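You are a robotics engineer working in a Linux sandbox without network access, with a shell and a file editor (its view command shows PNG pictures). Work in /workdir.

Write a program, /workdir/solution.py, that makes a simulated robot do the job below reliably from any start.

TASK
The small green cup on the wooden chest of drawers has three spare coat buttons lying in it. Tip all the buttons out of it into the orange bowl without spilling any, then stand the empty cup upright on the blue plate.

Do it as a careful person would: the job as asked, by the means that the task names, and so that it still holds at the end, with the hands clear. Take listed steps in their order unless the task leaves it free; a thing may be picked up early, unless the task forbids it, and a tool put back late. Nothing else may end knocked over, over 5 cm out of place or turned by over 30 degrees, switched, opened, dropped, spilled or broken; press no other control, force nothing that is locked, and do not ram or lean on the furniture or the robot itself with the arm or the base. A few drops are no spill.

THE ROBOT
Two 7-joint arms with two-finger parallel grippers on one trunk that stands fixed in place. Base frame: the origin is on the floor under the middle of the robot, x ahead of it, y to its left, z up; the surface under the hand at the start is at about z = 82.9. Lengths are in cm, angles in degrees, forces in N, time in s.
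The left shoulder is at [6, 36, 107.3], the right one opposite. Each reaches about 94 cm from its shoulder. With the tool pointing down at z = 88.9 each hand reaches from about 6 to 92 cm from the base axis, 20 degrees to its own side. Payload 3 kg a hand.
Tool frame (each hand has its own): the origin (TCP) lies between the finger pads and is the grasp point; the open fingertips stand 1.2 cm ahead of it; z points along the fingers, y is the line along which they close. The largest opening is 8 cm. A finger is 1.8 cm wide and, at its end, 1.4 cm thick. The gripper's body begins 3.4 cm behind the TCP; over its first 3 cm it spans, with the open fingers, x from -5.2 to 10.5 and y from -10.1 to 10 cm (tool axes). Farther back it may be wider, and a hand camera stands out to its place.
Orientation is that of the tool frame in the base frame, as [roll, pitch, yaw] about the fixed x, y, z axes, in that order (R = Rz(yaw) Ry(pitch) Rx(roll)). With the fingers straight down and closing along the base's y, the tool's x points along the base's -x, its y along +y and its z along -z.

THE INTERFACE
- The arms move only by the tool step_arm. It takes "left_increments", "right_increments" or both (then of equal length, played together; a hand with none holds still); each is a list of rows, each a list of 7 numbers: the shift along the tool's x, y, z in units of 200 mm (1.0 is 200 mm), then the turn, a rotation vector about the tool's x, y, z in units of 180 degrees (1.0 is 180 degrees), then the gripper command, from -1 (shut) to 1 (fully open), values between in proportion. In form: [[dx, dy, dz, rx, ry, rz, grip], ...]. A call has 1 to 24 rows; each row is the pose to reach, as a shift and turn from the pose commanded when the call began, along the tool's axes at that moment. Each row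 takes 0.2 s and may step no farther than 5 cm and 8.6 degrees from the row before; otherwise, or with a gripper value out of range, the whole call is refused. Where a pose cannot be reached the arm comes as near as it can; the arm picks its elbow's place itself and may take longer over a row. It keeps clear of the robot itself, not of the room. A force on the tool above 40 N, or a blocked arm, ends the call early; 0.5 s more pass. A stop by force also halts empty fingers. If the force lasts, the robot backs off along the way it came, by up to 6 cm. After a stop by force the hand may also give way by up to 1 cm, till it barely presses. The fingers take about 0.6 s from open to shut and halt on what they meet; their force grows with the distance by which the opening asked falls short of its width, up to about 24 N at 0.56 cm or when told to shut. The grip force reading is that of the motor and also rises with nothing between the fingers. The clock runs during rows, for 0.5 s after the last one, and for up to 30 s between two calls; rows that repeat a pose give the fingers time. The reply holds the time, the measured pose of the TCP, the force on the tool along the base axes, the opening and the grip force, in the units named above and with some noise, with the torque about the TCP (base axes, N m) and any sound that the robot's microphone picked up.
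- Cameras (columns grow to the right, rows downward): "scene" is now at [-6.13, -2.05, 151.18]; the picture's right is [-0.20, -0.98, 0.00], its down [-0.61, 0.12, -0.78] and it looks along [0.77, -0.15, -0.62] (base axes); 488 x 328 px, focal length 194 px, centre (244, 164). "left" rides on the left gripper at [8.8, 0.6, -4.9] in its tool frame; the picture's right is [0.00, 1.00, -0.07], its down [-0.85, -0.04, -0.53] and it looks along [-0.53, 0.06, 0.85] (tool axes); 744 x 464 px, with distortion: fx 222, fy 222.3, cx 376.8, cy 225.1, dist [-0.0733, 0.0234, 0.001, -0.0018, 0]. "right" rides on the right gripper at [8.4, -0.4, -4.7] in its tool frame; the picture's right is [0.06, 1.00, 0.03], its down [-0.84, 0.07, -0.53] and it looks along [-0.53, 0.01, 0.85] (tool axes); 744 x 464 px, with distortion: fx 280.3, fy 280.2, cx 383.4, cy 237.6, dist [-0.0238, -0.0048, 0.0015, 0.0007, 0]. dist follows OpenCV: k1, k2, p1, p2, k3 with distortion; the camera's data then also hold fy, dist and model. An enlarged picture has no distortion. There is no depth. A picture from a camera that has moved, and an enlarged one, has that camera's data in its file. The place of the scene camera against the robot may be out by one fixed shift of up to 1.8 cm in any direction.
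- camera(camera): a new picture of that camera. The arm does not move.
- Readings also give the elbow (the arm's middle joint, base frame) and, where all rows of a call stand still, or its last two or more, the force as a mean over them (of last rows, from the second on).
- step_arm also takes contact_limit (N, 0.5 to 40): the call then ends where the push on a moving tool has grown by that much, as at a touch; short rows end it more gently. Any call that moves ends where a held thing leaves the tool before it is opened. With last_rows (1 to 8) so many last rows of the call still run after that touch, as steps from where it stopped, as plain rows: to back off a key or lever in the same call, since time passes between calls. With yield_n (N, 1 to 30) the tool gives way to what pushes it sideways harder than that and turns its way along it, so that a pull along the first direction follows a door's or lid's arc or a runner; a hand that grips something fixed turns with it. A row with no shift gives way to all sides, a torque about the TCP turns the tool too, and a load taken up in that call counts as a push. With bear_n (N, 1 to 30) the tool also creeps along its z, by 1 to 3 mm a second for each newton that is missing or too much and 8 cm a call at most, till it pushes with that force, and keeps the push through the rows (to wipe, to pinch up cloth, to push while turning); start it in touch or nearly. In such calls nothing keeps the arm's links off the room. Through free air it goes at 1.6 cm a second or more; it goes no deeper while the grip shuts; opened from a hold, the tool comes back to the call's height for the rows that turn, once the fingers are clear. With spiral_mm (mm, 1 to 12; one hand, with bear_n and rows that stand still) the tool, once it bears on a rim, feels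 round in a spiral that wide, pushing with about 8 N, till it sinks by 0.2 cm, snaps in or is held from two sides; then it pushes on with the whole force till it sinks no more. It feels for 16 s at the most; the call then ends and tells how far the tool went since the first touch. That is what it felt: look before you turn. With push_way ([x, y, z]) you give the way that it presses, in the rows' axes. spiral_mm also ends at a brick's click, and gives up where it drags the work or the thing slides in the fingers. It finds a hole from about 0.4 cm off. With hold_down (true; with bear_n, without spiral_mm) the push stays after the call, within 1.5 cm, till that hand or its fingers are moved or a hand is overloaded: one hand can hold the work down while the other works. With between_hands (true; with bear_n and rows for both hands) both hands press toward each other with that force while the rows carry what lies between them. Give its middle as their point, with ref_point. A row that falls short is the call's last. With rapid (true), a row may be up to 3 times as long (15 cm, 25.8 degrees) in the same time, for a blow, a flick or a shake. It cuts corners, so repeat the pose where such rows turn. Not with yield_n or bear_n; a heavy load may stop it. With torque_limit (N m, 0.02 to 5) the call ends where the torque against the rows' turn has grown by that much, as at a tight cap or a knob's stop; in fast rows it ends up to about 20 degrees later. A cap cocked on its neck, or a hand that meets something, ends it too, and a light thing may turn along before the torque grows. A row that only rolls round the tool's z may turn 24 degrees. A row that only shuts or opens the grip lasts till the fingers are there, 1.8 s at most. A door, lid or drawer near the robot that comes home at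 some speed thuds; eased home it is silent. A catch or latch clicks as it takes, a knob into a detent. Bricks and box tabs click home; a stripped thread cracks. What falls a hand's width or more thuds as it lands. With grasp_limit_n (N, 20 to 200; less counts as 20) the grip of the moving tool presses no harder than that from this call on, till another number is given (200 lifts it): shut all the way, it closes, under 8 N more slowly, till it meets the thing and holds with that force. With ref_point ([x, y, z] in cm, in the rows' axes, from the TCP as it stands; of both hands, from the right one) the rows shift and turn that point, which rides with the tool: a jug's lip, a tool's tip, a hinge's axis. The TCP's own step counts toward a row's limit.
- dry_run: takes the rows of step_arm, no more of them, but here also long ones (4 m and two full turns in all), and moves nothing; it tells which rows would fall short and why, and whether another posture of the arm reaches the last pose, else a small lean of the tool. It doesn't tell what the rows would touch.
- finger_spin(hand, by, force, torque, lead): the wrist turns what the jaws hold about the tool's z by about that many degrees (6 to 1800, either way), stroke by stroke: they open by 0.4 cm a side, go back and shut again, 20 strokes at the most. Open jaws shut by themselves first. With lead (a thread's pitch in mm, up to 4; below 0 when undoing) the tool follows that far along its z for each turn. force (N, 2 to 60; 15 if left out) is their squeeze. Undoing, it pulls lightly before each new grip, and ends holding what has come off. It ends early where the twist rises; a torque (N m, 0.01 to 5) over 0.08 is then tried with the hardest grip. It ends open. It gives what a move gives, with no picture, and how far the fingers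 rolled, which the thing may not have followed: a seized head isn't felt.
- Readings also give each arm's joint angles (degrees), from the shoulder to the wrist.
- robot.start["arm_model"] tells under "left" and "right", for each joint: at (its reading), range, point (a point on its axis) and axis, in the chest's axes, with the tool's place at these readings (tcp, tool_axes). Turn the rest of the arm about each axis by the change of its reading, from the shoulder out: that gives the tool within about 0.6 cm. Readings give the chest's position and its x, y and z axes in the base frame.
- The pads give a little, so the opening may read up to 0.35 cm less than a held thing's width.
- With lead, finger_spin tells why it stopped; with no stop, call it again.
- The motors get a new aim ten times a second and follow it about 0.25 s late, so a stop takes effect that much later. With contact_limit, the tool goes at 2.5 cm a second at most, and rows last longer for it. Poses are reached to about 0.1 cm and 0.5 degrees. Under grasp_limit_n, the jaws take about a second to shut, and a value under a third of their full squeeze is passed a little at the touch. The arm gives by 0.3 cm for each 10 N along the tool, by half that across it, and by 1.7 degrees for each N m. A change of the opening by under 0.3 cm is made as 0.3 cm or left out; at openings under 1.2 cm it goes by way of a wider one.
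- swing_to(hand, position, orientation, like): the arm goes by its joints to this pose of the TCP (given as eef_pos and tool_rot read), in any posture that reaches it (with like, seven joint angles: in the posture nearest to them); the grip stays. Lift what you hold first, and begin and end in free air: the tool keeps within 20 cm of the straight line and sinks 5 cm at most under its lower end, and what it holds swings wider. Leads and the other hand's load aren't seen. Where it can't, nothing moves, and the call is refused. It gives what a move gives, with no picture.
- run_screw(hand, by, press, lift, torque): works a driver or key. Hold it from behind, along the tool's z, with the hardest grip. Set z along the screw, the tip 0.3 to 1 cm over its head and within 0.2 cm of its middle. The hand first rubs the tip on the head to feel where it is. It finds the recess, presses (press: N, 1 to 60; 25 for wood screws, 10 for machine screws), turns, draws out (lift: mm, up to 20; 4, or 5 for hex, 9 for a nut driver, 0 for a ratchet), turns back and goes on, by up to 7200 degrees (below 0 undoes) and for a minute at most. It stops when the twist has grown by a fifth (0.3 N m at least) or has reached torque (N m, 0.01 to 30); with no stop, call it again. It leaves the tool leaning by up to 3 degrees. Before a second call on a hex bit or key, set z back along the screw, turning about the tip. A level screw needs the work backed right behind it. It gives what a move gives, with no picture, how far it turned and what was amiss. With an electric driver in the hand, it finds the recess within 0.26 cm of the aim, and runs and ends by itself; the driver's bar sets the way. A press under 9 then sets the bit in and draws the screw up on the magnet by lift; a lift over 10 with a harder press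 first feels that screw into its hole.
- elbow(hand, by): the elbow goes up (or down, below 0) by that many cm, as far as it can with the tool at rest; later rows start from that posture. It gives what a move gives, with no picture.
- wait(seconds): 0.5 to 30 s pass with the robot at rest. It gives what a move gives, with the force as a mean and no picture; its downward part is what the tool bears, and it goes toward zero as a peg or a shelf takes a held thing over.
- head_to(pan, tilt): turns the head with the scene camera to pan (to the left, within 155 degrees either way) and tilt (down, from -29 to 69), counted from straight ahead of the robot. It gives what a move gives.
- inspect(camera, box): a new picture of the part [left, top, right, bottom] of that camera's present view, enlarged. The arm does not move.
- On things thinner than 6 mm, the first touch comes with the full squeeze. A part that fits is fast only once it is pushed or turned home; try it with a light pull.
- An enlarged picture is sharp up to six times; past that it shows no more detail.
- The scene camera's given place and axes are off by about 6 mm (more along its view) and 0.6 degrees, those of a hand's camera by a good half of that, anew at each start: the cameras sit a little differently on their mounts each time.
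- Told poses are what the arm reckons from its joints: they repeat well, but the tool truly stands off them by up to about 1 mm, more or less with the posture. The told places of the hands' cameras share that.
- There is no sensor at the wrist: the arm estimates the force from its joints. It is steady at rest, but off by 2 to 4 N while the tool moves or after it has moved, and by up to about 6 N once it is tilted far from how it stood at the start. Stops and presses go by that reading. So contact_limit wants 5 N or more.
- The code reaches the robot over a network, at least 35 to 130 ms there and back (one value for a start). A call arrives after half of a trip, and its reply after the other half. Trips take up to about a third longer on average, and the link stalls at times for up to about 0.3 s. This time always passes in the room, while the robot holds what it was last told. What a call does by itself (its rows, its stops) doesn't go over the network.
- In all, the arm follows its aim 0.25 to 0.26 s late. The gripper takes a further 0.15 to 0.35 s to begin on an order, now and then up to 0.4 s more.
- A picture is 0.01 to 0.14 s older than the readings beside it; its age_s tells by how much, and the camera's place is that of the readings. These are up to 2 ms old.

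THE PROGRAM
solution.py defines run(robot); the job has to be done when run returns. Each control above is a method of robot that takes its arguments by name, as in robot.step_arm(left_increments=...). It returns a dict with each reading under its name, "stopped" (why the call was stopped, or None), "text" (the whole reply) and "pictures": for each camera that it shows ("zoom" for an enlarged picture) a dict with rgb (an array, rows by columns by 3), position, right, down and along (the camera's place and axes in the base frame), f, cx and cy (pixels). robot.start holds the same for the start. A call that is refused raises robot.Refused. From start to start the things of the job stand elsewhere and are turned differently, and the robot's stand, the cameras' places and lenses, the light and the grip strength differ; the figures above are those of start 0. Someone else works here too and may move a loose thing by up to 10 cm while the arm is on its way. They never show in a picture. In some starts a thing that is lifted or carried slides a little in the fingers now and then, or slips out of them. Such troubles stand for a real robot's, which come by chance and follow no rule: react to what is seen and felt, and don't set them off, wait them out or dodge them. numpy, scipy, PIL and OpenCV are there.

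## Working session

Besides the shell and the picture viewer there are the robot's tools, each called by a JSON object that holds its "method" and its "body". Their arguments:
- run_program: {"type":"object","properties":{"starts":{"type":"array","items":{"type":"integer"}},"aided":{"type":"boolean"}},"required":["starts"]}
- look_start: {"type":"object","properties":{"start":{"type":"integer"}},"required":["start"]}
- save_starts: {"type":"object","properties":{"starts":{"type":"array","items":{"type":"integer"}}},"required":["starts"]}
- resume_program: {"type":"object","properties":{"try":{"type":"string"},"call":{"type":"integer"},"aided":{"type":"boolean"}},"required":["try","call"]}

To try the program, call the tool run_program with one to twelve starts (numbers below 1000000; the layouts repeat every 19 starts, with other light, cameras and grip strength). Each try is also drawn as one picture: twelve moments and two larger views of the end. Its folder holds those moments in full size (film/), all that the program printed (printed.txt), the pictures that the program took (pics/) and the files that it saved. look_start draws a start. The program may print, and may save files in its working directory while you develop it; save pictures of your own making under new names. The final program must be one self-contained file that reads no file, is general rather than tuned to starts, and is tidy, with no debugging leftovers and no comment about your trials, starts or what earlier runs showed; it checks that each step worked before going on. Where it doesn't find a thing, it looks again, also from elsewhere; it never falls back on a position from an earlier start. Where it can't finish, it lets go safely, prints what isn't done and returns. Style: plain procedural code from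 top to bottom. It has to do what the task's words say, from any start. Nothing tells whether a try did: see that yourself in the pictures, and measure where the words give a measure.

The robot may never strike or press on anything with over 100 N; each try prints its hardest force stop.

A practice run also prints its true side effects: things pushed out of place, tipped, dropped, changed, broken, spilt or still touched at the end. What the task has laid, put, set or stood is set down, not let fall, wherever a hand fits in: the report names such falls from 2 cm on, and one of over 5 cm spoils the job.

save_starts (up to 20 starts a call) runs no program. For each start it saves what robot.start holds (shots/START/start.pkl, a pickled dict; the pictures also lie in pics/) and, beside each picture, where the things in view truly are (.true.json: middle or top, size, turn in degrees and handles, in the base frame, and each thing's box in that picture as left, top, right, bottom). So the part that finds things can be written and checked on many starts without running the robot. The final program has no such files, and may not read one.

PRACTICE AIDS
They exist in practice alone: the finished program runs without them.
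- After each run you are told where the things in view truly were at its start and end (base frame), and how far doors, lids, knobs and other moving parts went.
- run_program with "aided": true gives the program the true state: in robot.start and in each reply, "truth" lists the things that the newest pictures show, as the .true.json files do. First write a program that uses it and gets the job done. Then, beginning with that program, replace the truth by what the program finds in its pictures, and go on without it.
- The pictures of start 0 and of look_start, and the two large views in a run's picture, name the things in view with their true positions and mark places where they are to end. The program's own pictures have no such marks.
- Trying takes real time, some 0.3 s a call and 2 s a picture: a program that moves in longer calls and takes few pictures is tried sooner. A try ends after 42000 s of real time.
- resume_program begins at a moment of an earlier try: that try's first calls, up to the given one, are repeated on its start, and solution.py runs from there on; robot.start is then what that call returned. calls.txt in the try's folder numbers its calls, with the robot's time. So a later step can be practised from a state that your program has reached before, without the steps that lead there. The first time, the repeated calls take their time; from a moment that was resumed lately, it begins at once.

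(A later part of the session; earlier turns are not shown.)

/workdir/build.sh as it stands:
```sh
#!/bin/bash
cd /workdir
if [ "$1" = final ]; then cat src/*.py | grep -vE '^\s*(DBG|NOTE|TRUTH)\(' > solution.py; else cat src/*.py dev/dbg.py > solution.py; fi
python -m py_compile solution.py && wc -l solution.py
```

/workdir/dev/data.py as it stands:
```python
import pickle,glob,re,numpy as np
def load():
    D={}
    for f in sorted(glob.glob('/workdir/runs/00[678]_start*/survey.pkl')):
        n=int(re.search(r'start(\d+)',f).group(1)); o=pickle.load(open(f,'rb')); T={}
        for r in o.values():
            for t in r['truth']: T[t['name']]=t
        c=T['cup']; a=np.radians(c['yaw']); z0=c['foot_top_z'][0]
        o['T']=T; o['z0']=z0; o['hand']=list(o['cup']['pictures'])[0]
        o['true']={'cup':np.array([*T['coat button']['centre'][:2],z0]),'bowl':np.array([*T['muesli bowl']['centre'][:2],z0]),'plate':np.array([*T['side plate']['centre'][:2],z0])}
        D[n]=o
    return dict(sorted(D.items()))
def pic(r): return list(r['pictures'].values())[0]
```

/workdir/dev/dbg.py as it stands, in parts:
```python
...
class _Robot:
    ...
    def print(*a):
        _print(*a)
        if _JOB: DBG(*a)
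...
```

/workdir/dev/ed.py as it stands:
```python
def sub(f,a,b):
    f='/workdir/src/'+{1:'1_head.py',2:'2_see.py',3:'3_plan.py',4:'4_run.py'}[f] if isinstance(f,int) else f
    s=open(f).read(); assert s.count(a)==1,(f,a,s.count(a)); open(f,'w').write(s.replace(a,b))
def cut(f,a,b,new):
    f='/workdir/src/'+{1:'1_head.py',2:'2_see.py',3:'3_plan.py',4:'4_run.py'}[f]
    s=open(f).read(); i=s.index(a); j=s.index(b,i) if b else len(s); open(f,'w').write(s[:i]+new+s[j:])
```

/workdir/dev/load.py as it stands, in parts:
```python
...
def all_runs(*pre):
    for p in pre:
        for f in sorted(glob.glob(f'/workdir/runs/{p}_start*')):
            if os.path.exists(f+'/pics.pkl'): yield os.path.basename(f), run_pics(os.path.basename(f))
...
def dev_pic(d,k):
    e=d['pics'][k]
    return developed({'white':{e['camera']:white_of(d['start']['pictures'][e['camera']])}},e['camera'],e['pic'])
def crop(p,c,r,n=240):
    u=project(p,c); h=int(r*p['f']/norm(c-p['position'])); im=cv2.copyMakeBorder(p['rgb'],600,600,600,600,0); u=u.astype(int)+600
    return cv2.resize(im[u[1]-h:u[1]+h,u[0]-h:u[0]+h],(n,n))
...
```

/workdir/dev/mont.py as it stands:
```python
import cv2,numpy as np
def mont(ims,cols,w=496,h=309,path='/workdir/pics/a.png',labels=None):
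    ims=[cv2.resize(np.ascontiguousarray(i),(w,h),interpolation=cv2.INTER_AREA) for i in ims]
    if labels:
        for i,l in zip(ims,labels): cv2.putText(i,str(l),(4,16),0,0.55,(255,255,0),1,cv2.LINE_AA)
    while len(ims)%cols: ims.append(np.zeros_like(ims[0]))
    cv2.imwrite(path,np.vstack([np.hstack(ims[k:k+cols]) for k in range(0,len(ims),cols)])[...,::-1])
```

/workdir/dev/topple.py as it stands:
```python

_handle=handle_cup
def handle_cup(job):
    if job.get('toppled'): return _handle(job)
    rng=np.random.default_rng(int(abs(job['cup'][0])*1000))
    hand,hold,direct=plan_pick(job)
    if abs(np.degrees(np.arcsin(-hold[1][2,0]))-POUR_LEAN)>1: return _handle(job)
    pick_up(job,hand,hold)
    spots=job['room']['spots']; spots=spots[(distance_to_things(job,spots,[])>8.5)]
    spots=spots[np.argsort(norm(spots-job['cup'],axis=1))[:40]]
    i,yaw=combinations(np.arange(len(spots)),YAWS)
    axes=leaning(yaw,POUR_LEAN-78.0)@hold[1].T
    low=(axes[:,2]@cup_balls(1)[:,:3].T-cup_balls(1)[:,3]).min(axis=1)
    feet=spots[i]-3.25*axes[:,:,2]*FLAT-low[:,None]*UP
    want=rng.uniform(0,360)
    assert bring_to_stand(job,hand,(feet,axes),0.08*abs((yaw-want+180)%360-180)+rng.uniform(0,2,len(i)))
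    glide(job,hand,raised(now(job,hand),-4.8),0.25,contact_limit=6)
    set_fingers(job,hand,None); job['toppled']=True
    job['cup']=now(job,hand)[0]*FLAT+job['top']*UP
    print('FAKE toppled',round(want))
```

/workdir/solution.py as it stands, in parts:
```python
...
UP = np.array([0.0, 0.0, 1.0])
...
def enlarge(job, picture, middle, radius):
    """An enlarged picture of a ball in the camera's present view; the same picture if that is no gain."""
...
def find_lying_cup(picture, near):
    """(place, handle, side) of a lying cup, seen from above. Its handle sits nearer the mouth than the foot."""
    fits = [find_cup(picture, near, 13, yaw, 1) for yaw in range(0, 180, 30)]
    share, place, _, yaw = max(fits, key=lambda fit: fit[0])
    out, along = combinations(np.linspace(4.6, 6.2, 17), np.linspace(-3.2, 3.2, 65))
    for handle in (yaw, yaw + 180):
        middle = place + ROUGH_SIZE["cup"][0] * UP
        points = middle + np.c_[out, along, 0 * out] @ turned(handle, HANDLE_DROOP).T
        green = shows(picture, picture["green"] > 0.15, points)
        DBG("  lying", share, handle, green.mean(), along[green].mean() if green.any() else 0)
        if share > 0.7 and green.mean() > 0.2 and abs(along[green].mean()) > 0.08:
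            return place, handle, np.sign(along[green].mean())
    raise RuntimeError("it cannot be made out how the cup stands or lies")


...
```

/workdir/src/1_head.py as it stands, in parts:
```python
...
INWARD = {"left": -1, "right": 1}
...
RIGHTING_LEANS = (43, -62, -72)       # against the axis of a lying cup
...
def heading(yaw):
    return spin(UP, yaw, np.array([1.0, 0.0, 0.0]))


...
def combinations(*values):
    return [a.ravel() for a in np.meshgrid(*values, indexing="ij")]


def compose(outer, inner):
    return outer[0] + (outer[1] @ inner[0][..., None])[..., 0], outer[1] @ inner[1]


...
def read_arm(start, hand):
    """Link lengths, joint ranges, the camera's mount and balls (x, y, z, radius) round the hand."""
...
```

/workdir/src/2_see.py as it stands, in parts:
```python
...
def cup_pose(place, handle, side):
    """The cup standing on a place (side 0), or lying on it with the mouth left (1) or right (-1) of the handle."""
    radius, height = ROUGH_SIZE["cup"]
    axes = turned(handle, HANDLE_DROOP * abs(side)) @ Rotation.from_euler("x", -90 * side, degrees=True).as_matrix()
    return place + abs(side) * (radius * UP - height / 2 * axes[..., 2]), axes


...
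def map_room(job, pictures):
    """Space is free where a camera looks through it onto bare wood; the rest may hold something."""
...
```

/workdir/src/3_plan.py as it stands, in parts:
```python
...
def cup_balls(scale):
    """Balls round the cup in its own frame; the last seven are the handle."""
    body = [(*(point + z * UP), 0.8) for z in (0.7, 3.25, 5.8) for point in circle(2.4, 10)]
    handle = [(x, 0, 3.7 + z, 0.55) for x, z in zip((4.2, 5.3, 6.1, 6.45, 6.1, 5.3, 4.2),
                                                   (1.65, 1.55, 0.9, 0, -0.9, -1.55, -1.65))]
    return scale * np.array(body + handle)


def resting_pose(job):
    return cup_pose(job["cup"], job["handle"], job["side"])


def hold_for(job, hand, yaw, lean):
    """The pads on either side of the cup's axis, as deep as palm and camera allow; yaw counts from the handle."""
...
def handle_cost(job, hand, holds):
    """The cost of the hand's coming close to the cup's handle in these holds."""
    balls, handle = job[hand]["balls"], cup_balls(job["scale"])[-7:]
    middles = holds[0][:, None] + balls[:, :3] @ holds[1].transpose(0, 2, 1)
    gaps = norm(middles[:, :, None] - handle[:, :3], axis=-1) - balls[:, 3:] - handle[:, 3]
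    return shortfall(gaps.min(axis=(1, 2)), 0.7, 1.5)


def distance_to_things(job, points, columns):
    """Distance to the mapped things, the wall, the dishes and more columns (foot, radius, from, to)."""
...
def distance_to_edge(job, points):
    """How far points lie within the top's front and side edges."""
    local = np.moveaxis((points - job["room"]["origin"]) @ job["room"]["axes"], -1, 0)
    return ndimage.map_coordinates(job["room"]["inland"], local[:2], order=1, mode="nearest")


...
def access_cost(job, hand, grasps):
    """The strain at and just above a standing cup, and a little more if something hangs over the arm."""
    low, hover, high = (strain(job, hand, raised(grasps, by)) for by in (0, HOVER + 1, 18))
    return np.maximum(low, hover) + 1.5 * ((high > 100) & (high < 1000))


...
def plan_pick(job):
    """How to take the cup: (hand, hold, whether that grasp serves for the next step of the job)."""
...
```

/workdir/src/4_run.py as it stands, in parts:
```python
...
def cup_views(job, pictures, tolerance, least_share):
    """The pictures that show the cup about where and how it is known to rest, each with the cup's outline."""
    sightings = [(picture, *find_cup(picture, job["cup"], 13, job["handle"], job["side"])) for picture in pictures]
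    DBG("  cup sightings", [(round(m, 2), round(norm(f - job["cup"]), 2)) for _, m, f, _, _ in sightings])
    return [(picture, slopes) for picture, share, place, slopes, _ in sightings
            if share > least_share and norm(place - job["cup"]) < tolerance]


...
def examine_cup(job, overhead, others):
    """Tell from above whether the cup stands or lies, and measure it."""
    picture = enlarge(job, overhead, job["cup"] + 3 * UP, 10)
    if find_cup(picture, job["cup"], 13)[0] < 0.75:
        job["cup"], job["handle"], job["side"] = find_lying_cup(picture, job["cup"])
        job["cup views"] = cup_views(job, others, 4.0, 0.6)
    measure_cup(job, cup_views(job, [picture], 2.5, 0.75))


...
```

{"method": "run_program", "body": {"starts": [6016,6004,6033,6029], "aided": true}}

```text
start 6016: the program crashed; ended at 0 s after 3 calls; force stops 0; side effects: none; picture: runs/030_start6016/film.png
truly, at the start (base frame, cm): cup middle [75.9, 4.2, 85.3], turned 106.0 degrees; muesli bowl middle [91.6, -17.2, 85.1], turned 174.0 degrees; coat button middle [76.5, 2.4, 83.9], turned 86.0 degrees; side plate middle [61.8, -24.7, 83.1], turned 81.0 degrees; hall table lamp middle [74.4, -64.4, 114.6], turned -164.0 degrees; hand cream bottle middle [75.6, 18.8, 87.2], turned 120.0 degrees
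truly, at the end (base frame, cm): cup middle [75.9, 4.2, 85.3], turned 106.0 degrees; muesli bowl middle [91.6, -17.2, 85.1], turned 174.0 degrees; coat button middle [76.5, 2.4, 83.9], turned 86.0 degrees; side plate middle [61.8, -24.7, 83.1], turned 81.0 degrees; hall table lamp middle [74.4, -64.4, 114.6], turned -164.0 degrees; hand cream bottle middle [75.6, 18.8, 87.2], turned 120.0 degrees
Traceback (most recent call last):
  File "solution.py", line 1314, in run
    try: _run(_Robot(robot))
         ~~~~^^^^^^^^^^^^^^^
  File "solution.py", line 1255, in run
    surveyed = attempt(survey, job)
  File "solution.py", line 1203, in attempt
    step(job)
    ~~~~^^^^^
  File "solution.py", line 1028, in survey
    measure_cup(job, cup_views(job, pictures, 4.0, 0.4))
    ~~~~~~~~~~~^^^^^^^^^^^^^^^^^^^^^^^^^^^^^^^^^^^^^^^^^
  File "solution.py", line 1003, in measure_cup
    job["handle"] = find_handle([picture for picture, _ in job["cup views"]], place, np.arange(0, 360, 2), 0)[1]
                    ~~~~~~~~~~~^^^^^^^^^^^^^^^^^^^^^^^^^^^^^^^^^^^^^^^^^^^^^^^^^^^^^^^^^^^^^^^^^^^^^^^^^^^^^^
TypeError: find_handle() takes 2 positional arguments but 4 were given

start 6004: the program crashed; ended at 0 s after 3 calls; force stops 0; side effects: none; picture: runs/030_start6004/film.png
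truly, at the start (base frame, cm): cup middle [75.7, 4.4, 86.2], turned -82.0 degrees; muesli bowl middle [88.8, -8.9, 86.0], turned -175.0 degrees; side plate middle [65.9, -26.2, 84.0], turned -33.0 degrees; hand cream bottle middle [70.3, 21.9, 88.2], turned 121.0 degrees; earphone case middle [66.1, 30.8, 84.0], turned 153.0 degrees
truly, at the end (base frame, cm): cup middle [75.7, 4.4, 86.2], turned -82.0 degrees; muesli bowl middle [88.8, -8.9, 86.0], turned -175.0 degrees; side plate middle [65.9, -26.2, 84.0], turned -33.0 degrees; hand cream bottle middle [70.3, 21.9, 88.2], turned 121.0 degrees; earphone case middle [66.1, 30.8, 84.0], turned 153.0 degrees
Traceback (most recent call last):
  File "solution.py", line 1314, in run
    try: _run(_Robot(robot))
         ~~~~^^^^^^^^^^^^^^^
  File "solution.py", line 1255, in run
    surveyed = attempt(survey, job)
  File "solution.py", line 1203, in attempt
    step(job)
    ~~~~^^^^^
  File "solution.py", line 1028, in survey
    measure_cup(job, cup_views(job, pictures, 4.0, 0.4))
    ~~~~~~~~~~~^^^^^^^^^^^^^^^^^^^^^^^^^^^^^^^^^^^^^^^^^
  File "solution.py", line 1003, in measure_cup
    job["handle"] = find_handle([picture for picture, _ in job["cup views"]], place, np.arange(0, 360, 2), 0)[1]
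                    ~~~~~~~~~~~^^^^^^^^^^^^^^^^^^^^^^^^^^^^^^^^^^^^^^^^^^^^^^^^^^^^^^^^^^^^^^^^^^^^^^^^^^^^^^
TypeError: find_handle() takes 2 positional arguments but 4 were given

start 6033: the program crashed; ended at 1 s after 3 calls; force stops 0; side effects: none; picture: runs/030_start6033/film.png
truly, at the start (base frame, cm): cup middle [73.0, 17.3, 86.4], turned -128.0 degrees; muesli bowl middle [61.5, 0.3, 86.2], turned -128.0 degrees; coat button middle [74.1, 18.7, 85.0], turned -148.0 degrees; side plate middle [78.0, -23.9, 84.3], turned 96.0 degrees; hand cream bottle middle [67.0, 25.2, 88.2], turned -174.0 degrees; earphone case middle [65.7, 35.9, 86.6], turned 127.0 degrees; cordless phone middle [93.9, 21.9, 97.9], turned -92.0 degrees
truly, at the end (base frame, cm): cup middle [73.0, 17.3, 86.4], turned -128.0 degrees; muesli bowl middle [61.5, 0.3, 86.2], turned -128.0 degrees; coat button middle [74.1, 18.7, 85.0], turned -148.0 degrees; side plate middle [78.0, -23.9, 84.3], turned 96.0 degrees; hand cream bottle middle [67.0, 25.2, 88.2], turned -174.0 degrees; earphone case middle [65.7, 35.9, 86.6], turned 127.0 degrees; cordless phone middle [93.9, 21.9, 97.9], turned -92.0 degrees
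Traceback (most recent call last):
  File "solution.py", line 1314, in run
    try: _run(_Robot(robot))
         ~~~~^^^^^^^^^^^^^^^
  File "solution.py", line 1255, in run
    surveyed = attempt(survey, job)
  File "solution.py", line 1203, in attempt
    step(job)
    ~~~~^^^^^
  File "solution.py", line 1028, in survey
    measure_cup(job, cup_views(job, pictures, 4.0, 0.4))
    ~~~~~~~~~~~^^^^^^^^^^^^^^^^^^^^^^^^^^^^^^^^^^^^^^^^^
  File "solution.py", line 1003, in measure_cup
    job["handle"] = find_handle([picture for picture, _ in job["cup views"]], place, np.arange(0, 360, 2), 0)[1]
                    ~~~~~~~~~~~^^^^^^^^^^^^^^^^^^^^^^^^^^^^^^^^^^^^^^^^^^^^^^^^^^^^^^^^^^^^^^^^^^^^^^^^^^^^^^
TypeError: find_handle() takes 2 positional arguments but 4 were given

start 6029: the program crashed; ended at 0 s after 3 calls; force stops 0; side effects: none; picture: runs/030_start6029/film.png
truly, at the start (base frame, cm): cup middle [81.6, 7.0, 86.4], turned 22.0 degrees; muesli bowl middle [62.4, -23.1, 86.2], turned 170.0 degrees; side plate middle [86.7, -30.0, 84.2], turned -51.0 degrees; hall table lamp middle [83.5, -64.5, 115.6], turned 178.0 degrees
truly, at the end (base frame, cm): cup middle [81.6, 7.0, 86.4], turned 22.0 degrees; muesli bowl middle [62.4, -23.1, 86.2], turned 170.0 degrees; side plate middle [86.7, -30.0, 84.2], turned -51.0 degrees; hall table lamp middle [83.5, -64.5, 115.6], turned 178.0 degrees
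Traceback (most recent call last):
  File "solution.py", line 1314, in run
    try: _run(_Robot(robot))
         ~~~~^^^^^^^^^^^^^^^
  File "solution.py", line 1255, in run
    surveyed = attempt(survey, job)
  File "solution.py", line 1203, in attempt
    step(job)
    ~~~~^^^^^
  File "solution.py", line 1028, in survey
    measure_cup(job, cup_views(job, pictures, 4.0, 0.4))
    ~~~~~~~~~~~^^^^^^^^^^^^^^^^^^^^^^^^^^^^^^^^^^^^^^^^^
  File "solution.py", line 1003, in measure_cup
    job["handle"] = find_handle([picture for picture, _ in job["cup views"]], place, np.arange(0, 360, 2), 0)[1]
                    ~~~~~~~~~~~^^^^^^^^^^^^^^^^^^^^^^^^^^^^^^^^^^^^^^^^^^^^^^^^^^^^^^^^^^^^^^^^^^^^^^^^^^^^^^
TypeError: find_handle() takes 2 positional arguments but 4 were given
```

```bash
cd /workdir/dev && python - <<'E'
from ed import *
sub(4,'''place, np.arange(0, 360, 2), 0)[1]''','''place)''')
sub(2,'''abs(along[green].mean()) > 0.08''','''abs(along[green].mean()) > 0.02''')
E
cat >> topple.py <<'E'
_find=find_things
def find_things(job):
    P=_find(job)
    if job.get('toppled') is True:
        job['toppled']=2
        for p in P: endzoom(job,p)
    return P
def endzoom(job,p): enlarge(job,p,job['cup']+3*UP,10)
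E
cd ..; ./build.sh; cat dev/topple.py >> solution.py
```

```text
1316 solution.py
```

{"method": "run_program", "body": {"starts": [6016], "aided": true}}

```text
start 6016: the program ran to its end; ended at 234 s after 142 calls; force stops 0; side effects: none; picture: runs/031_start6016/film.png
truly, at the start (base frame, cm): cup middle [75.9, 4.2, 85.3], turned 106.0 degrees; muesli bowl middle [91.6, -17.2, 85.1], turned 174.0 degrees; coat button middle [76.5, 2.4, 83.9], turned 86.0 degrees; side plate middle [61.8, -24.7, 83.1], turned 81.0 degrees; hall table lamp middle [74.4, -64.4, 114.6], turned -164.0 degrees; hand cream bottle middle [75.6, 18.8, 87.2], turned 120.0 degrees
truly, at the end (base frame, cm): cup middle [61.4, -23.8, 85.8], turned 150.0 degrees; muesli bowl middle [91.6, -17.2, 85.1], turned 174.0 degrees; side plate middle [61.8, -24.7, 83.1], turned 81.0 degrees; hall table lamp middle [74.4, -64.4, 114.6], turned -164.0 degrees
truly, parts that move: top left pine drawer slides from 0 (shut) to 314 (open) mm: 0 at the start, 0 to 0 on the way, 0 at the end; top right pine drawer slides from 0 (shut) to 314 (open) mm: 0 at the start, 0 to 0 on the way, 0 at the end
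FAKE toppled 327
Done: all 3 buttons lie in the bowl.
Done: the cup stands upright on the plate.
```

```bash
cd /workdir; python dev/summ.py 031; grep -E "lying|sightings" runs/031*/log.txt
```

```text
031_start6016 dq 6.0 
    R y-15.0 l43.0 c9.26 hov[-0.03 0.28 0.14] s0.13 <<stopped in row 20 (right hand): the force on the tool changed by as much as was >> <FAKE toppled 327> 
    L y-165.0 l20.0 c13.38 hov[-0.06 0.23 0.1 ] s0.13 s0.12 touch-0.06 
    R y37.5 l43.0 c11.5 hov[0.13 0.09 0.22] s-0.02 s0.03 recheck bowl scene 0.3 0.4 2.91 <FOUND AGAIN bowl [-0.3 -0.   0. ]> s-0.08 thud141 <buttons 3> s0.1 touch0.55 <buttons 3>
  cup sightings [(0.89, 0.5), (0.88, 0.92)]
  cup sightings [(0.85, 0.26)]
  cup sightings [(0.5, 0.42)]
  cup sightings [(0.99, 0.81)]
  cup sightings [(0.96, 0.43)]
  cup sightings [(1.0, 0.38), (0.94, 0.65)]
  cup sightings [(0.99, 0.55)]
  cup sightings [(0.84, 0.39)]
  cup sightings [(0.93, 0.44)]
  cup sightings [(0.86, 0.32)]
  cup sightings [(0.98, 0.26), (0.98, 0.46)]
  cup sightings [(0.19, 4.6)]
  cup sightings [(0.43, 7.3)]
  cup sightings [(0.93, 0.53)]
  cup sightings [(0.98, 0.59)]
  cup sightings [(0.9, 0.74), (0.69, 1.06)]
  cup sightings [(0.98, 0.34)]
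  cup sightings [(0.6, 1.1)]
  cup sightings [(0.97, 0.52)]
```

```bash
cd /workdir; sed -i 's/POUR_LEAN-78.0/POUR_LEAN-89.0/' dev/topple.py; ./build.sh; cat dev/topple.py >> solution.py; grep -B6 -A4 "FAKE top" runs/031*/log.txt | cut -c1-150
```

```text
1316 solution.py
  err held [-0.16  0.22  0.05] hold [-0.2   0.05  5.09] lean 43.0
  stand cost 2.37
      t 48.2 r [74.48 -5.08 91.76] w 6.35 31.7 F [ 2.8  1.1 -3.9] q [17 53 -2 62 39 77 -4] dq 2.0 
      t 50.3 r [ 72.84 -10.87  93.26] w 6.35 30.6 F [ 3.8  0.6 -3.8] q [13 53 -1 59 29 89 51] dq 1.0 
      t 55.2 r [ 72.81 -10.85  88.81] w 6.35 30.8 F [ 3.2 -0.2 -1.4] q [13 55  0 60 29 85 50] dq 0.0 stopped in row 20 (right hand): the force on the 
      t 57.0 r [ 72.81 -10.85  88.8 ] w 8.0 0.1 F [ 3.2 -0.1 -1.4] q [13 55  0 60 29 85 50] dq 0.0 
FAKE toppled 327
      t 58.5 r [ 72.82 -10.85  93.63] w 8.0 0.0 F [ 1.5 -1.2 -1.7] q [13 52  0 59 29 89 52] dq 0.0 
      t 62.0 r [ 46.03 -40.03 122.11] w 8.0 0.0 F [ 0.3 -0.1  0.7] q [ -9 -36  -1 134  10  71 -44] dq 1.0 
      pic 10 camera left ['find_things', 'find_things']
      pic 11 camera right ['find_things', 'find_things']
```

{"method": "run_program", "body": {"starts": [6004,6033,6029], "aided": true}}

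```text
start 6004: the program ran to its end; ended at 178 s after 119 calls; force stops 0; side effects: none; picture: runs/032_start6004/film.png
truly, at the start (base frame, cm): cup middle [75.7, 4.4, 86.2], turned -82.0 degrees; muesli bowl middle [88.8, -8.9, 86.0], turned -175.0 degrees; side plate middle [65.9, -26.2, 84.0], turned -33.0 degrees; hand cream bottle middle [70.3, 21.9, 88.2], turned 121.0 degrees; earphone case middle [66.1, 30.8, 84.0], turned 153.0 degrees
truly, at the end (base frame, cm): cup middle [66.1, -24.6, 86.7], turned 121.0 degrees; muesli bowl middle [88.8, -8.9, 86.0], turned -175.0 degrees; side plate middle [65.9, -26.2, 84.0], turned -33.0 degrees; earphone case middle [66.1, 30.8, 84.0], turned 153.0 degrees
truly, parts that move: top left pine drawer slides from 0 (shut) to 314 (open) mm: 0 at the start, 0 to 0 on the way, 0 at the end; top right pine drawer slides from 0 (shut) to 314 (open) mm: 0 at the start, 0 to 0 on the way, 0 at the end
FAKE toppled 133
Done: all 3 buttons lie in the bowl.
Done: the cup stands upright on the plate.

start 6033: the program ran to its end; ended at 455 s after 266 calls; force stops 0; side effects: none; picture: runs/032_start6033/film.png
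truly, at the start (base frame, cm): cup middle [73.0, 17.3, 86.4], turned -128.0 degrees; muesli bowl middle [61.5, 0.3, 86.2], turned -128.0 degrees; coat button middle [74.1, 18.7, 85.0], turned -148.0 degrees; side plate middle [78.0, -23.9, 84.3], turned 96.0 degrees; hand cream bottle middle [67.0, 25.2, 88.2], turned -174.0 degrees; earphone case middle [65.7, 35.9, 86.6], turned 127.0 degrees; cordless phone middle [93.9, 21.9, 97.9], turned -92.0 degrees
truly, at the end (base frame, cm): cup middle [78.5, -26.6, 86.9], turned -58.0 degrees; muesli bowl middle [61.5, 0.3, 86.2], turned -128.0 degrees; coat button middle [63.0, 1.1, 84.0], turned 68.0 degrees; coat button middle [61.2, 1.1, 84.3], turned -164.0 degrees; coat button middle [63.1, -1.4, 84.0], turned 164.0 degrees; side plate middle [78.0, -23.9, 84.3], turned 96.0 degrees; earphone case middle [65.7, 35.9, 86.6], turned 127.0 degrees; hand cream bottle middle [67.0, 25.2, 88.2], turned -174.0 degrees
truly, parts that move: top left pine drawer slides from 0 (shut) to 314 (open) mm: 0 at the start, 0 to 0 on the way, 0 at the end; top right pine drawer slides from 0 (shut) to 314 (open) mm: 57 at the start, 57 to 57 on the way, 57 at the end
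FAKE toppled 338
Trouble: no clear way to take the cup and go on with it
Trouble: no clear way to take the cup and go on with it
Trouble: no clear way to take the cup and go on with it
Trouble: no clear way to take the cup and go on with it
Trouble: no clear way to take the cup and go on with it
Trouble: no clear way to take the cup and go on with it
Trouble: no clear way to take the cup and go on with it
Trouble: no clear way to take the cup and go on with it
Trouble: no clear way to take the cup and go on with it
Trouble: there is no spot from which to go on with the cup
Done: all 3 buttons lie in the bowl.
Done: the cup stands upright on the plate.

start 6029: the program ran to its end; ended at 204 s after 132 calls; force stops 0; side effects: none; picture: runs/032_start6029/film.png
truly, at the start (base frame, cm): cup middle [81.6, 7.0, 86.4], turned 22.0 degrees; muesli bowl middle [62.4, -23.1, 86.2], turned 170.0 degrees; side plate middle [86.7, -30.0, 84.2], turned -51.0 degrees; hall table lamp middle [83.5, -64.5, 115.6], turned 178.0 degrees
truly, at the end (base frame, cm): cup middle [88.3, -30.4, 86.9], turned 15.0 degrees; muesli bowl middle [62.4, -23.1, 86.2], turned 170.0 degrees; coat button middle [64.1, -21.3, 84.2], turned 131.0 degrees; coat button middle [62.6, -20.7, 83.9], turned 38.0 degrees; coat button middle [60.8, -22.6, 83.9], turned 37.0 degrees; side plate middle [86.7, -30.0, 84.2], turned -51.0 degrees
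truly, parts that move: top left pine drawer slides from 0 (shut) to 314 (open) mm: 0 at the start, 0 to 0 on the way, 0 at the end; top right pine drawer slides from 0 (shut) to 314 (open) mm: 0 at the start, 0 to 0 on the way, 0 at the end
FAKE toppled 356
Done: all 3 buttons lie in the bowl.
Done: the cup stands upright on the plate.
```

```bash
cd /workdir; python dev/summ.py 032; grep -E " lying" runs/032*/log.txt | grep -v FAKE
```

```text
032_start6004 dq 5.0 
    R y52.5 l43.0 c8.91 hov[-0.13 -0.12 0.34] s0.11 <<stopped in row 20 (right hand): the force on the tool changed by as much as was >> <FAKE toppled 133> <MISSING ['cup']> <FAKE lying survey [-0.16  0.13  0.04] handle 43.67 43.0 side 1.0 tilt 90.0 89> 
    R y52.5 l43.0 c8.1 <FAKE lying hover [-0.1   0.14 -0.13] handle 43.44 43.0 side 1.0 tilt 90.0 89> s0.04 <FAKE lying held [-0.05  0.23 -0.14] handle 43.44 45.0 side 1.0 tilt 90.05 89> s-0.01 <FAKE lying held [0.16 0.01 0.21] handle 43.44 -6.0 side 1.0 tilt 0.12 2> <buttons 3> s0.07 <FAKE lying held [-0.03  0.12  0.21] handle 43.44 121.0 side 1.0 tilt 0.37 1> touch0.98 <buttons 3>
032_start6029 dq 6.0 
    R y45.0 l43.0 c8.76 hov[ 0.12 0.23 -0.03] s0.05 <<stopped in row 20 (right hand): the force on the tool changed by as much as was >> <FAKE toppled 356> <FAKE lying survey [ 0.05  0.01 -0.06] handle 211.3 -149.0 side 1.0 tilt 90.0 89> 
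    R y-120.0 l-62.0 c21.62 <FAKE lying hover [ 0.08  0.03 -0.12] handle 211.24 -149.0 side 1.0 tilt 90.0 89> s0.17 <FAKE lying held [-0.06 -0.04  0.02] handle 211.24 -148.0 side 1.0 tilt 89.81 89> s0.38 <FAKE lying held [0.12 0.02 0.04] handle 211.24 61.0 side 1.0 tilt 0.21 1> touch0.28 
    R y37.5 l43.0 c8.4 hov[0.38 0.29 0.01] s0.05 s0.07 <buttons 4> s0.08 touch0.44 <buttons 4>
032_start6033 dq 8.0 
    R y-157.5 l43.0 c11.77 hov[-0.02 -0.09 0.12] s0.12 <<stopped in row 19 (right hand): the force on the tool changed by as much as was >> <FAKE toppled 338> <FAKE lying survey [-0.15  0.17  0.38] handle 75.24 76.0 side -1.0 tilt 90.0 89> <Trouble: no clear way to take the cup and go on with it> <FAKE lying survey [-0.1   0.12  0.28] handle 75.76 76.0 side -1.0 tilt 90.0 89> <Trouble: no clear way to take the cup and go on with it> <FAKE lying survey [0.05 0.11 0.06] handle 75.43 76.0 side -1.0 tilt 90.0 89> <Trouble: no clear way to take the cup and go on with it> <FAKE lying survey [-0.12  0.16  0.36] handle 75.23 76.0 side -1.0 tilt 90.0 89> <Trouble: no clear way to take the cup and go on with it> <FAKE lying survey [-0.12  0.13  0.29] handle 74.94 76.0 side -1.0 tilt 90.0 89> <Trouble: no clear way to take the cup and go on with it> <FAKE lying survey [-0.06  0.14  0.32] handle 75.67 76.0 side -1.0 tilt 90.0 89> <Trouble: no clear way to take the cup and go on with it> <FAKE lying survey [-0.09  0.1   0.23] handle 75.54 76.0 side -1.0 tilt 90.0 89> <Trouble: no clear way to take the cup and go on with it> <FAKE lying survey [-0.15  0.19  0.35] handle 75.35 76.0 side -1.0 tilt 90.0 89> <Trouble: no clear way to take the cup and go on with it> <FAKE lying survey [-0.12  0.18  0.31] handle 75.16 76.0 side -1.0 tilt 90.0 89> <Trouble: no clear way to take the cup and go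 on with it> <FAKE lying survey [-0.05  0.11  0.2 ] handle 75.11 76.0 side -1.0 tilt 90.0 89> 
    R y-232.5 l-72.0 c15.24 <FAKE lying hover [0.05 0.07 0.04] handle 75.19 76.0 side -1.0 tilt 90.0 89> s-0.18 <FAKE lying held [-0.03  0.19  0.01] handle 75.19 75.0 side -1.0 tilt 90.11 89> <Trouble: there is no spot from which to go on with the cup> s0.68 <FAKE lying held [ 0.1  -0.02  0.08] handle 75.19 -46.0 side -1.0 tilt 0.32 2> touch0.15 
    R y-225.0 l43.0 c10.7 hov[-0.08 0.03 0.34] s0.12 s0.09 <buttons 3> s0.08 touch0.5 <buttons 3>
runs/032_start6004/log.txt:  lying 0.83 42.56 0.51 0.21
runs/032_start6029/log.txt:  lying 0.83 30.33 0.0 0
runs/032_start6029/log.txt:  lying 0.83 210.33 0.52 0.1
runs/032_start6033/log.txt:  lying 0.79 75.75 0.52 -0.27
runs/032_start6033/log.txt:  lying 0.8 75.76 0.52 -0.22
runs/032_start6033/log.txt:  lying 0.84 76.01 0.54 -0.07
runs/032_start6033/log.txt:  lying 0.79 75.85 0.53 -0.24
runs/032_start6033/log.txt:  lying 0.8 75.78 0.51 -0.29
runs/032_start6033/log.txt:  lying 0.8 75.97 0.53 -0.21
runs/032_start6033/log.txt:  lying 0.81 76.0 0.53 -0.23
runs/032_start6033/log.txt:  lying 0.79 75.71 0.51 -0.27
runs/032_start6033/log.txt:  lying 0.79 75.71 0.51 -0.27
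runs/032_start6033/log.txt:  lying 0.8 75.94 0.52 -0.23
```

```bash
cd /workdir; wc -l src/*.py solution.py; ls runs | tail -5; cd dev; cat > t31.py <<'E'
from load import *
ims=[];L=[]
for name,d in all_runs('032'):
    for k,e in enumerate(d['pics']):
        if 'endzoom' in e['stack']:
            c=[t for t in e['truth'] if t['name']=='cup']
            p=e['pic']; ims.append(crop(p,np.array(c[0]['centre']),7,300) if c else p['rgb']); L.append(name[-4:]+' '+e['camera'])
    k=[k for k,e in enumerate(d['pics']) if 'count_arrivals' in e['stack']][-1]; p=d['pics'][k]
    ims.append(crop(p['pic'],p['job']['bowl']+UP,6,300)); L.append('bowl')
mont(ims,4,300,300,labels=L)
E
python t31.py
```

```text
   183 src/1_head.py
   360 src/2_see.py
   310 src/3_plan.py
   410 src/4_run.py
  1344 solution.py
  2607 total
030_start6033
031_start6016
032_start6004
032_start6029
032_start6033
```

View /workdir/pics/a.png

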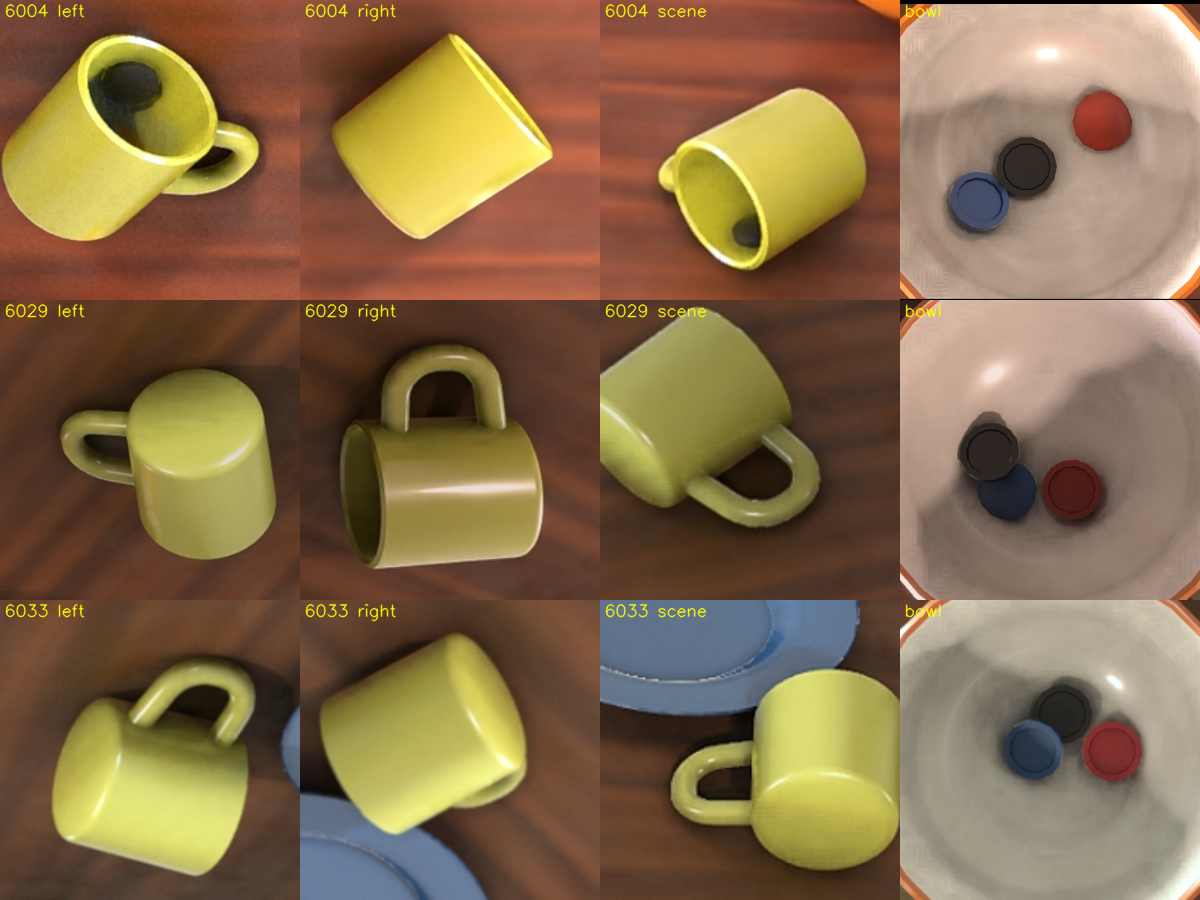

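```bash
cd /workdir/dev; python - <<'E'
from ed import *
sub(2,'''abs(along[green].mean()) > 0.02''','''abs(along[green].mean()) > 0.04''')
sub(4,'''cup_views(job, [picture], 2.5, 0.75)''','''cup_views(job, [picture], 2.5, 0.7)''')
E
cat > mkjobs.py <<'E'
from load import *
J={}
for name,d in all_runs('028','027','021','020'):
    lay=int(name.split('start')[1])%19
    if lay in J: continue
    k=[k for k,e in enumerate(d['pics']) if e['stack'][1]=='pick_up'][0]
    job=dict(d['pics'][k]['job'],views=[],side=0,handovers=0,tried={h:[] for h in INWARD},readings=d['pics'][k]['readings'])
    job.update({h:read_arm(d['start'],h) for h in INWARD})
    map_room(job,[dev_pic(d,i) for i in range(k) if d['pics'][i]['kind']=='camera' and d['pics'][i]['camera']!='scene'])
    job['views']=[]; J[lay]=job
pickle.dump(J,open('/tmp/jobs.pkl','wb')); print(sorted(J))
E
cat > t32.py <<'E'
from load import *
import io,contextlib
J=pickle.load(open('/tmp/jobs.pkl','rb')); ok=0;n=0
def cases():
    rng=np.random.default_rng(1)
    for rep in range(3):
      for lay,j in sorted(J.items()):
        for _ in range(500):
            p=j['cup']+rng.uniform(3,9)*heading(np.array(rng.uniform(0,360))); h=rng.uniform(0,360); s=rng.choice([-1,1])
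            f,a=cup_pose(p,h,s); b=f+cup_balls(1)[:,:3]@a.T
            if distance_to_things(j,b,[]).min()>0.8 and distance_to_edge(j,p[None])[0]>2: break
        yield lay,dict(j,cup=p,handle=h,side=s)
if __name__=='__main__':
  for i,(lay,job) in enumerate(cases()):
    if i%2!=int(sys.argv[1]): continue
    t=time.time(); o=io.StringIO(); n+=1
    with contextlib.redirect_stdout(o):
        try: plan_pick(job); ok+=1
        except RuntimeError:
            yaw,lean=combinations(np.arange(0,360,7.5),RIGHTING_LEANS); m=[]
            for hand in INWARD:
                holds=hold_for(job,hand,yaw,lean); c=handle_cost(job,hand,holds)+1.5*access_cost(job,hand,compose(resting_pose(job),holds))
                m+=[int(c[lean==l].min()) for l in RIGHTING_LEANS]
            print('NONE',m)
    print(i,'lay',lay,job['cup'][:2].round(),'mouth',round((job['handle']+90*job['side']+180)%360-180),job['side'],o.getvalue().strip(),round(time.time()-t))
  print(ok,'of',n)
E
export OMP_NUM_THREADS=1; python mkjobs.py; (timeout 520 python -u t32.py 0 > /tmp/a0 & timeout 520 python -u t32.py 1 > /tmp/a1; wait); cat /tmp/a0 /tmp/a1 | sort -n
```

```text
[0, 1, 2, 3, 4, 5, 6, 7, 8, 9, 10, 11, 12, 13, 14, 15, 16, 18]
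0 lay 0 [81.  4.] mouth 142 1 plan right yaw 52.5 lean 43.0 direct True cost 7.86 2
1 lay 1 [60. 19.] mouth 28 1 plan left yaw -120.0 lean -72.0 direct False cost 21.57 1
2 lay 2 [ 68. -32.] mouth 100 1 plan right yaw 52.5 lean 43.0 direct True cost 8.43 1
3 lay 3 [79. 17.] mouth 14 1 NONE [2655, 1872, 263, 4240, 3659, 3313] 1
4 lay 4 [77. 12.] mouth -42 -1 NONE [2734, 2012, 496, 1837, 520, 482] 1
5 lay 5 [61. 14.] mouth 83 1 NONE [499, 430, 430, 2047, 428, 428] 1
6 lay 6 [73.  5.] mouth -170 1 plan left yaw -127.5 lean -62.0 direct False cost 12.65 2
7 lay 7 [81. 29.] mouth 96 -1 NONE [361, 281, 174, 3898, 3420, 3196] 1
8 lay 8 [82. 13.] mouth 131 -1 plan left yaw -52.5 lean 43.0 direct False cost 16.78 2
9 lay 9 [87. 21.] mouth -143 -1 plan left yaw -232.5 lean -72.0 direct False cost 13.94 1
10 lay 10 [74. 25.] mouth 32 1 NONE [643, 363, 386, 4770, 4193, 3863] 1
11 lay 11 [69.  7.] mouth 143 1 plan right yaw 52.5 lean 43.0 direct True cost 16.02 1
11 of 27
12 lay 12 [73. -5.] mouth 13 1 NONE [2328, 967, 261, 3002, 2443, 2061] 0
12 of 27
13 lay 13 [82. 40.] mouth -61 -1 NONE [474, 361, 361, 3276, 3209, 3245] 1
14 lay 14 [73.  8.] mouth -134 -1 plan right yaw -232.5 lean -72.0 direct False cost 11.39 2
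15 lay 15 [84. 19.] mouth 142 -1 plan left yaw -232.5 lean -72.0 direct False cost 15.83 2
16 lay 16 [90. 28.] mouth 11 -1 NONE [3924, 3316, 2966, 5657, 4926, 4550] 1
17 lay 18 [71. 18.] mouth 52 1 NONE [286, 345, 307, 3987, 3295, 2905] 1
18 lay 0 [82.  7.] mouth 152 -1 plan left yaw -232.5 lean -72.0 direct False cost 11.84 1
19 lay 1 [64. 13.] mouth 166 1 plan right yaw 52.5 lean 43.0 direct True cost 13.41 3
20 lay 2 [ 80. -27.] mouth -153 -1 NONE [2258, 2307, 2235, 343, 307, 169] 0
21 lay 3 [80. 17.] mouth 159 -1 plan left yaw -232.5 lean -72.0 direct False cost 11.74 1
22 lay 4 [78. 13.] mouth 92 1 plan left yaw -127.5 lean -72.0 direct False cost 22.91 1
23 lay 5 [70. 17.] mouth 138 -1 NONE [712, 634, 634, 784, 807, 802] 1
24 lay 6 [79.  1.] mouth 145 -1 plan left yaw -232.5 lean -62.0 direct False cost 12.67 3
25 lay 7 [71. 24.] mouth -158 -1 plan right yaw -52.5 lean 43.0 direct True cost 8.85 3
26 lay 8 [76. 19.] mouth 161 1 NONE [585, 481, 277, 505, 480, 459] 1
27 lay 9 [90. 19.] mouth -19 1 NONE [4223, 3565, 3177, 4080, 3577, 3332] 1
28 lay 10 [69. 16.] mouth 32 1 NONE [316, 351, 437, 3900, 3233, 2888] 1
29 lay 11 [70. 17.] mouth 12 -1 NONE [1770, 354, 284, 3319, 2577, 2193] 0
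30 lay 12 [72.  0.] mouth -100 -1 plan right yaw -52.5 lean 43.0 direct True cost 10.7 1
31 lay 13 [81. 25.] mouth 3 1 NONE [3149, 2403, 2000, 4424, 3817, 3504] 1
32 lay 14 [65.  7.] mouth -90 1 plan right yaw 52.5 lean 43.0 direct True cost 8.74 2
33 lay 15 [76. 19.] mouth -13 -1 NONE [2974, 2189, 1784, 3090, 2413, 2111] 1
34 lay 16 [88. 28.] mouth 16 -1 NONE [3537, 2921, 2575, 5623, 4892, 4510] 1
35 lay 18 [68. 16.] mouth -36 -1 NONE [1920, 358, 340, 690, 321, 290] 1
36 lay 0 [74. 11.] mouth 35 1 NONE [319, 351, 361, 3952, 3285, 2893] 0
37 lay 1 [64. 13.] mouth 158 1 plan right yaw 52.5 lean 43.0 direct True cost 10.44 2
38 lay 2 [ 75. -34.] mouth 50 -1 NONE [2574, 2573, 2622, 749, 558, 503] 0
39 lay 3 [78. 15.] mouth 69 1 plan left yaw -127.5 lean -62.0 direct False cost 11.67 1
40 lay 4 [86. 10.] mouth 3 1 NONE [3659, 2938, 2549, 4261, 3679, 3340] 1
41 lay 5 [61. 18.] mouth 47 -1 NONE [1091, 648, 499, 3402, 2739, 2351] 1
42 lay 6 [86.  7.] mouth -92 1 NONE [1885, 819, 779, 764, 573, 709] 1
43 lay 7 [77. 25.] mouth -111 1 plan left yaw 52.5 lean 43.0 direct True cost 12.78 2
44 lay 8 [84. 18.] mouth 96 1 NONE [349, 266, 267, 3235, 2654, 2420] 1
45 lay 9 [91. 17.] mouth 137 -1 NONE [367, 240, 240, 2605, 2753, 2845] 1
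46 lay 10 [82. 20.] mouth 71 -1 NONE [663, 681, 669, 4203, 3630, 3309] 1
47 lay 11 [73.  8.] mouth 174 -1 plan right yaw -52.5 lean 43.0 direct True cost 16.38 1
48 lay 12 [77. -2.] mouth -180 1 plan left yaw -127.5 lean -62.0 direct False cost 14.3 1
49 lay 13 [75. 29.] mouth 102 1 NONE [289, 293, 230, 3265, 2621, 2366] 1
50 lay 14 [66. 11.] mouth -65 1 plan right yaw 52.5 lean 43.0 direct True cost 12.1 2
51 lay 15 [85. 26.] mouth 94 -1 NONE [656, 440, 312, 3991, 3526, 3304] 1
52 lay 16 [86. 30.] mouth 9 -1 NONE [3574, 2977, 2627, 5294, 4566, 4199] 1
53 lay 18 [77. 21.] mouth -21 -1 NONE [2900, 2167, 1777, 2864, 2267, 2022] 1
```

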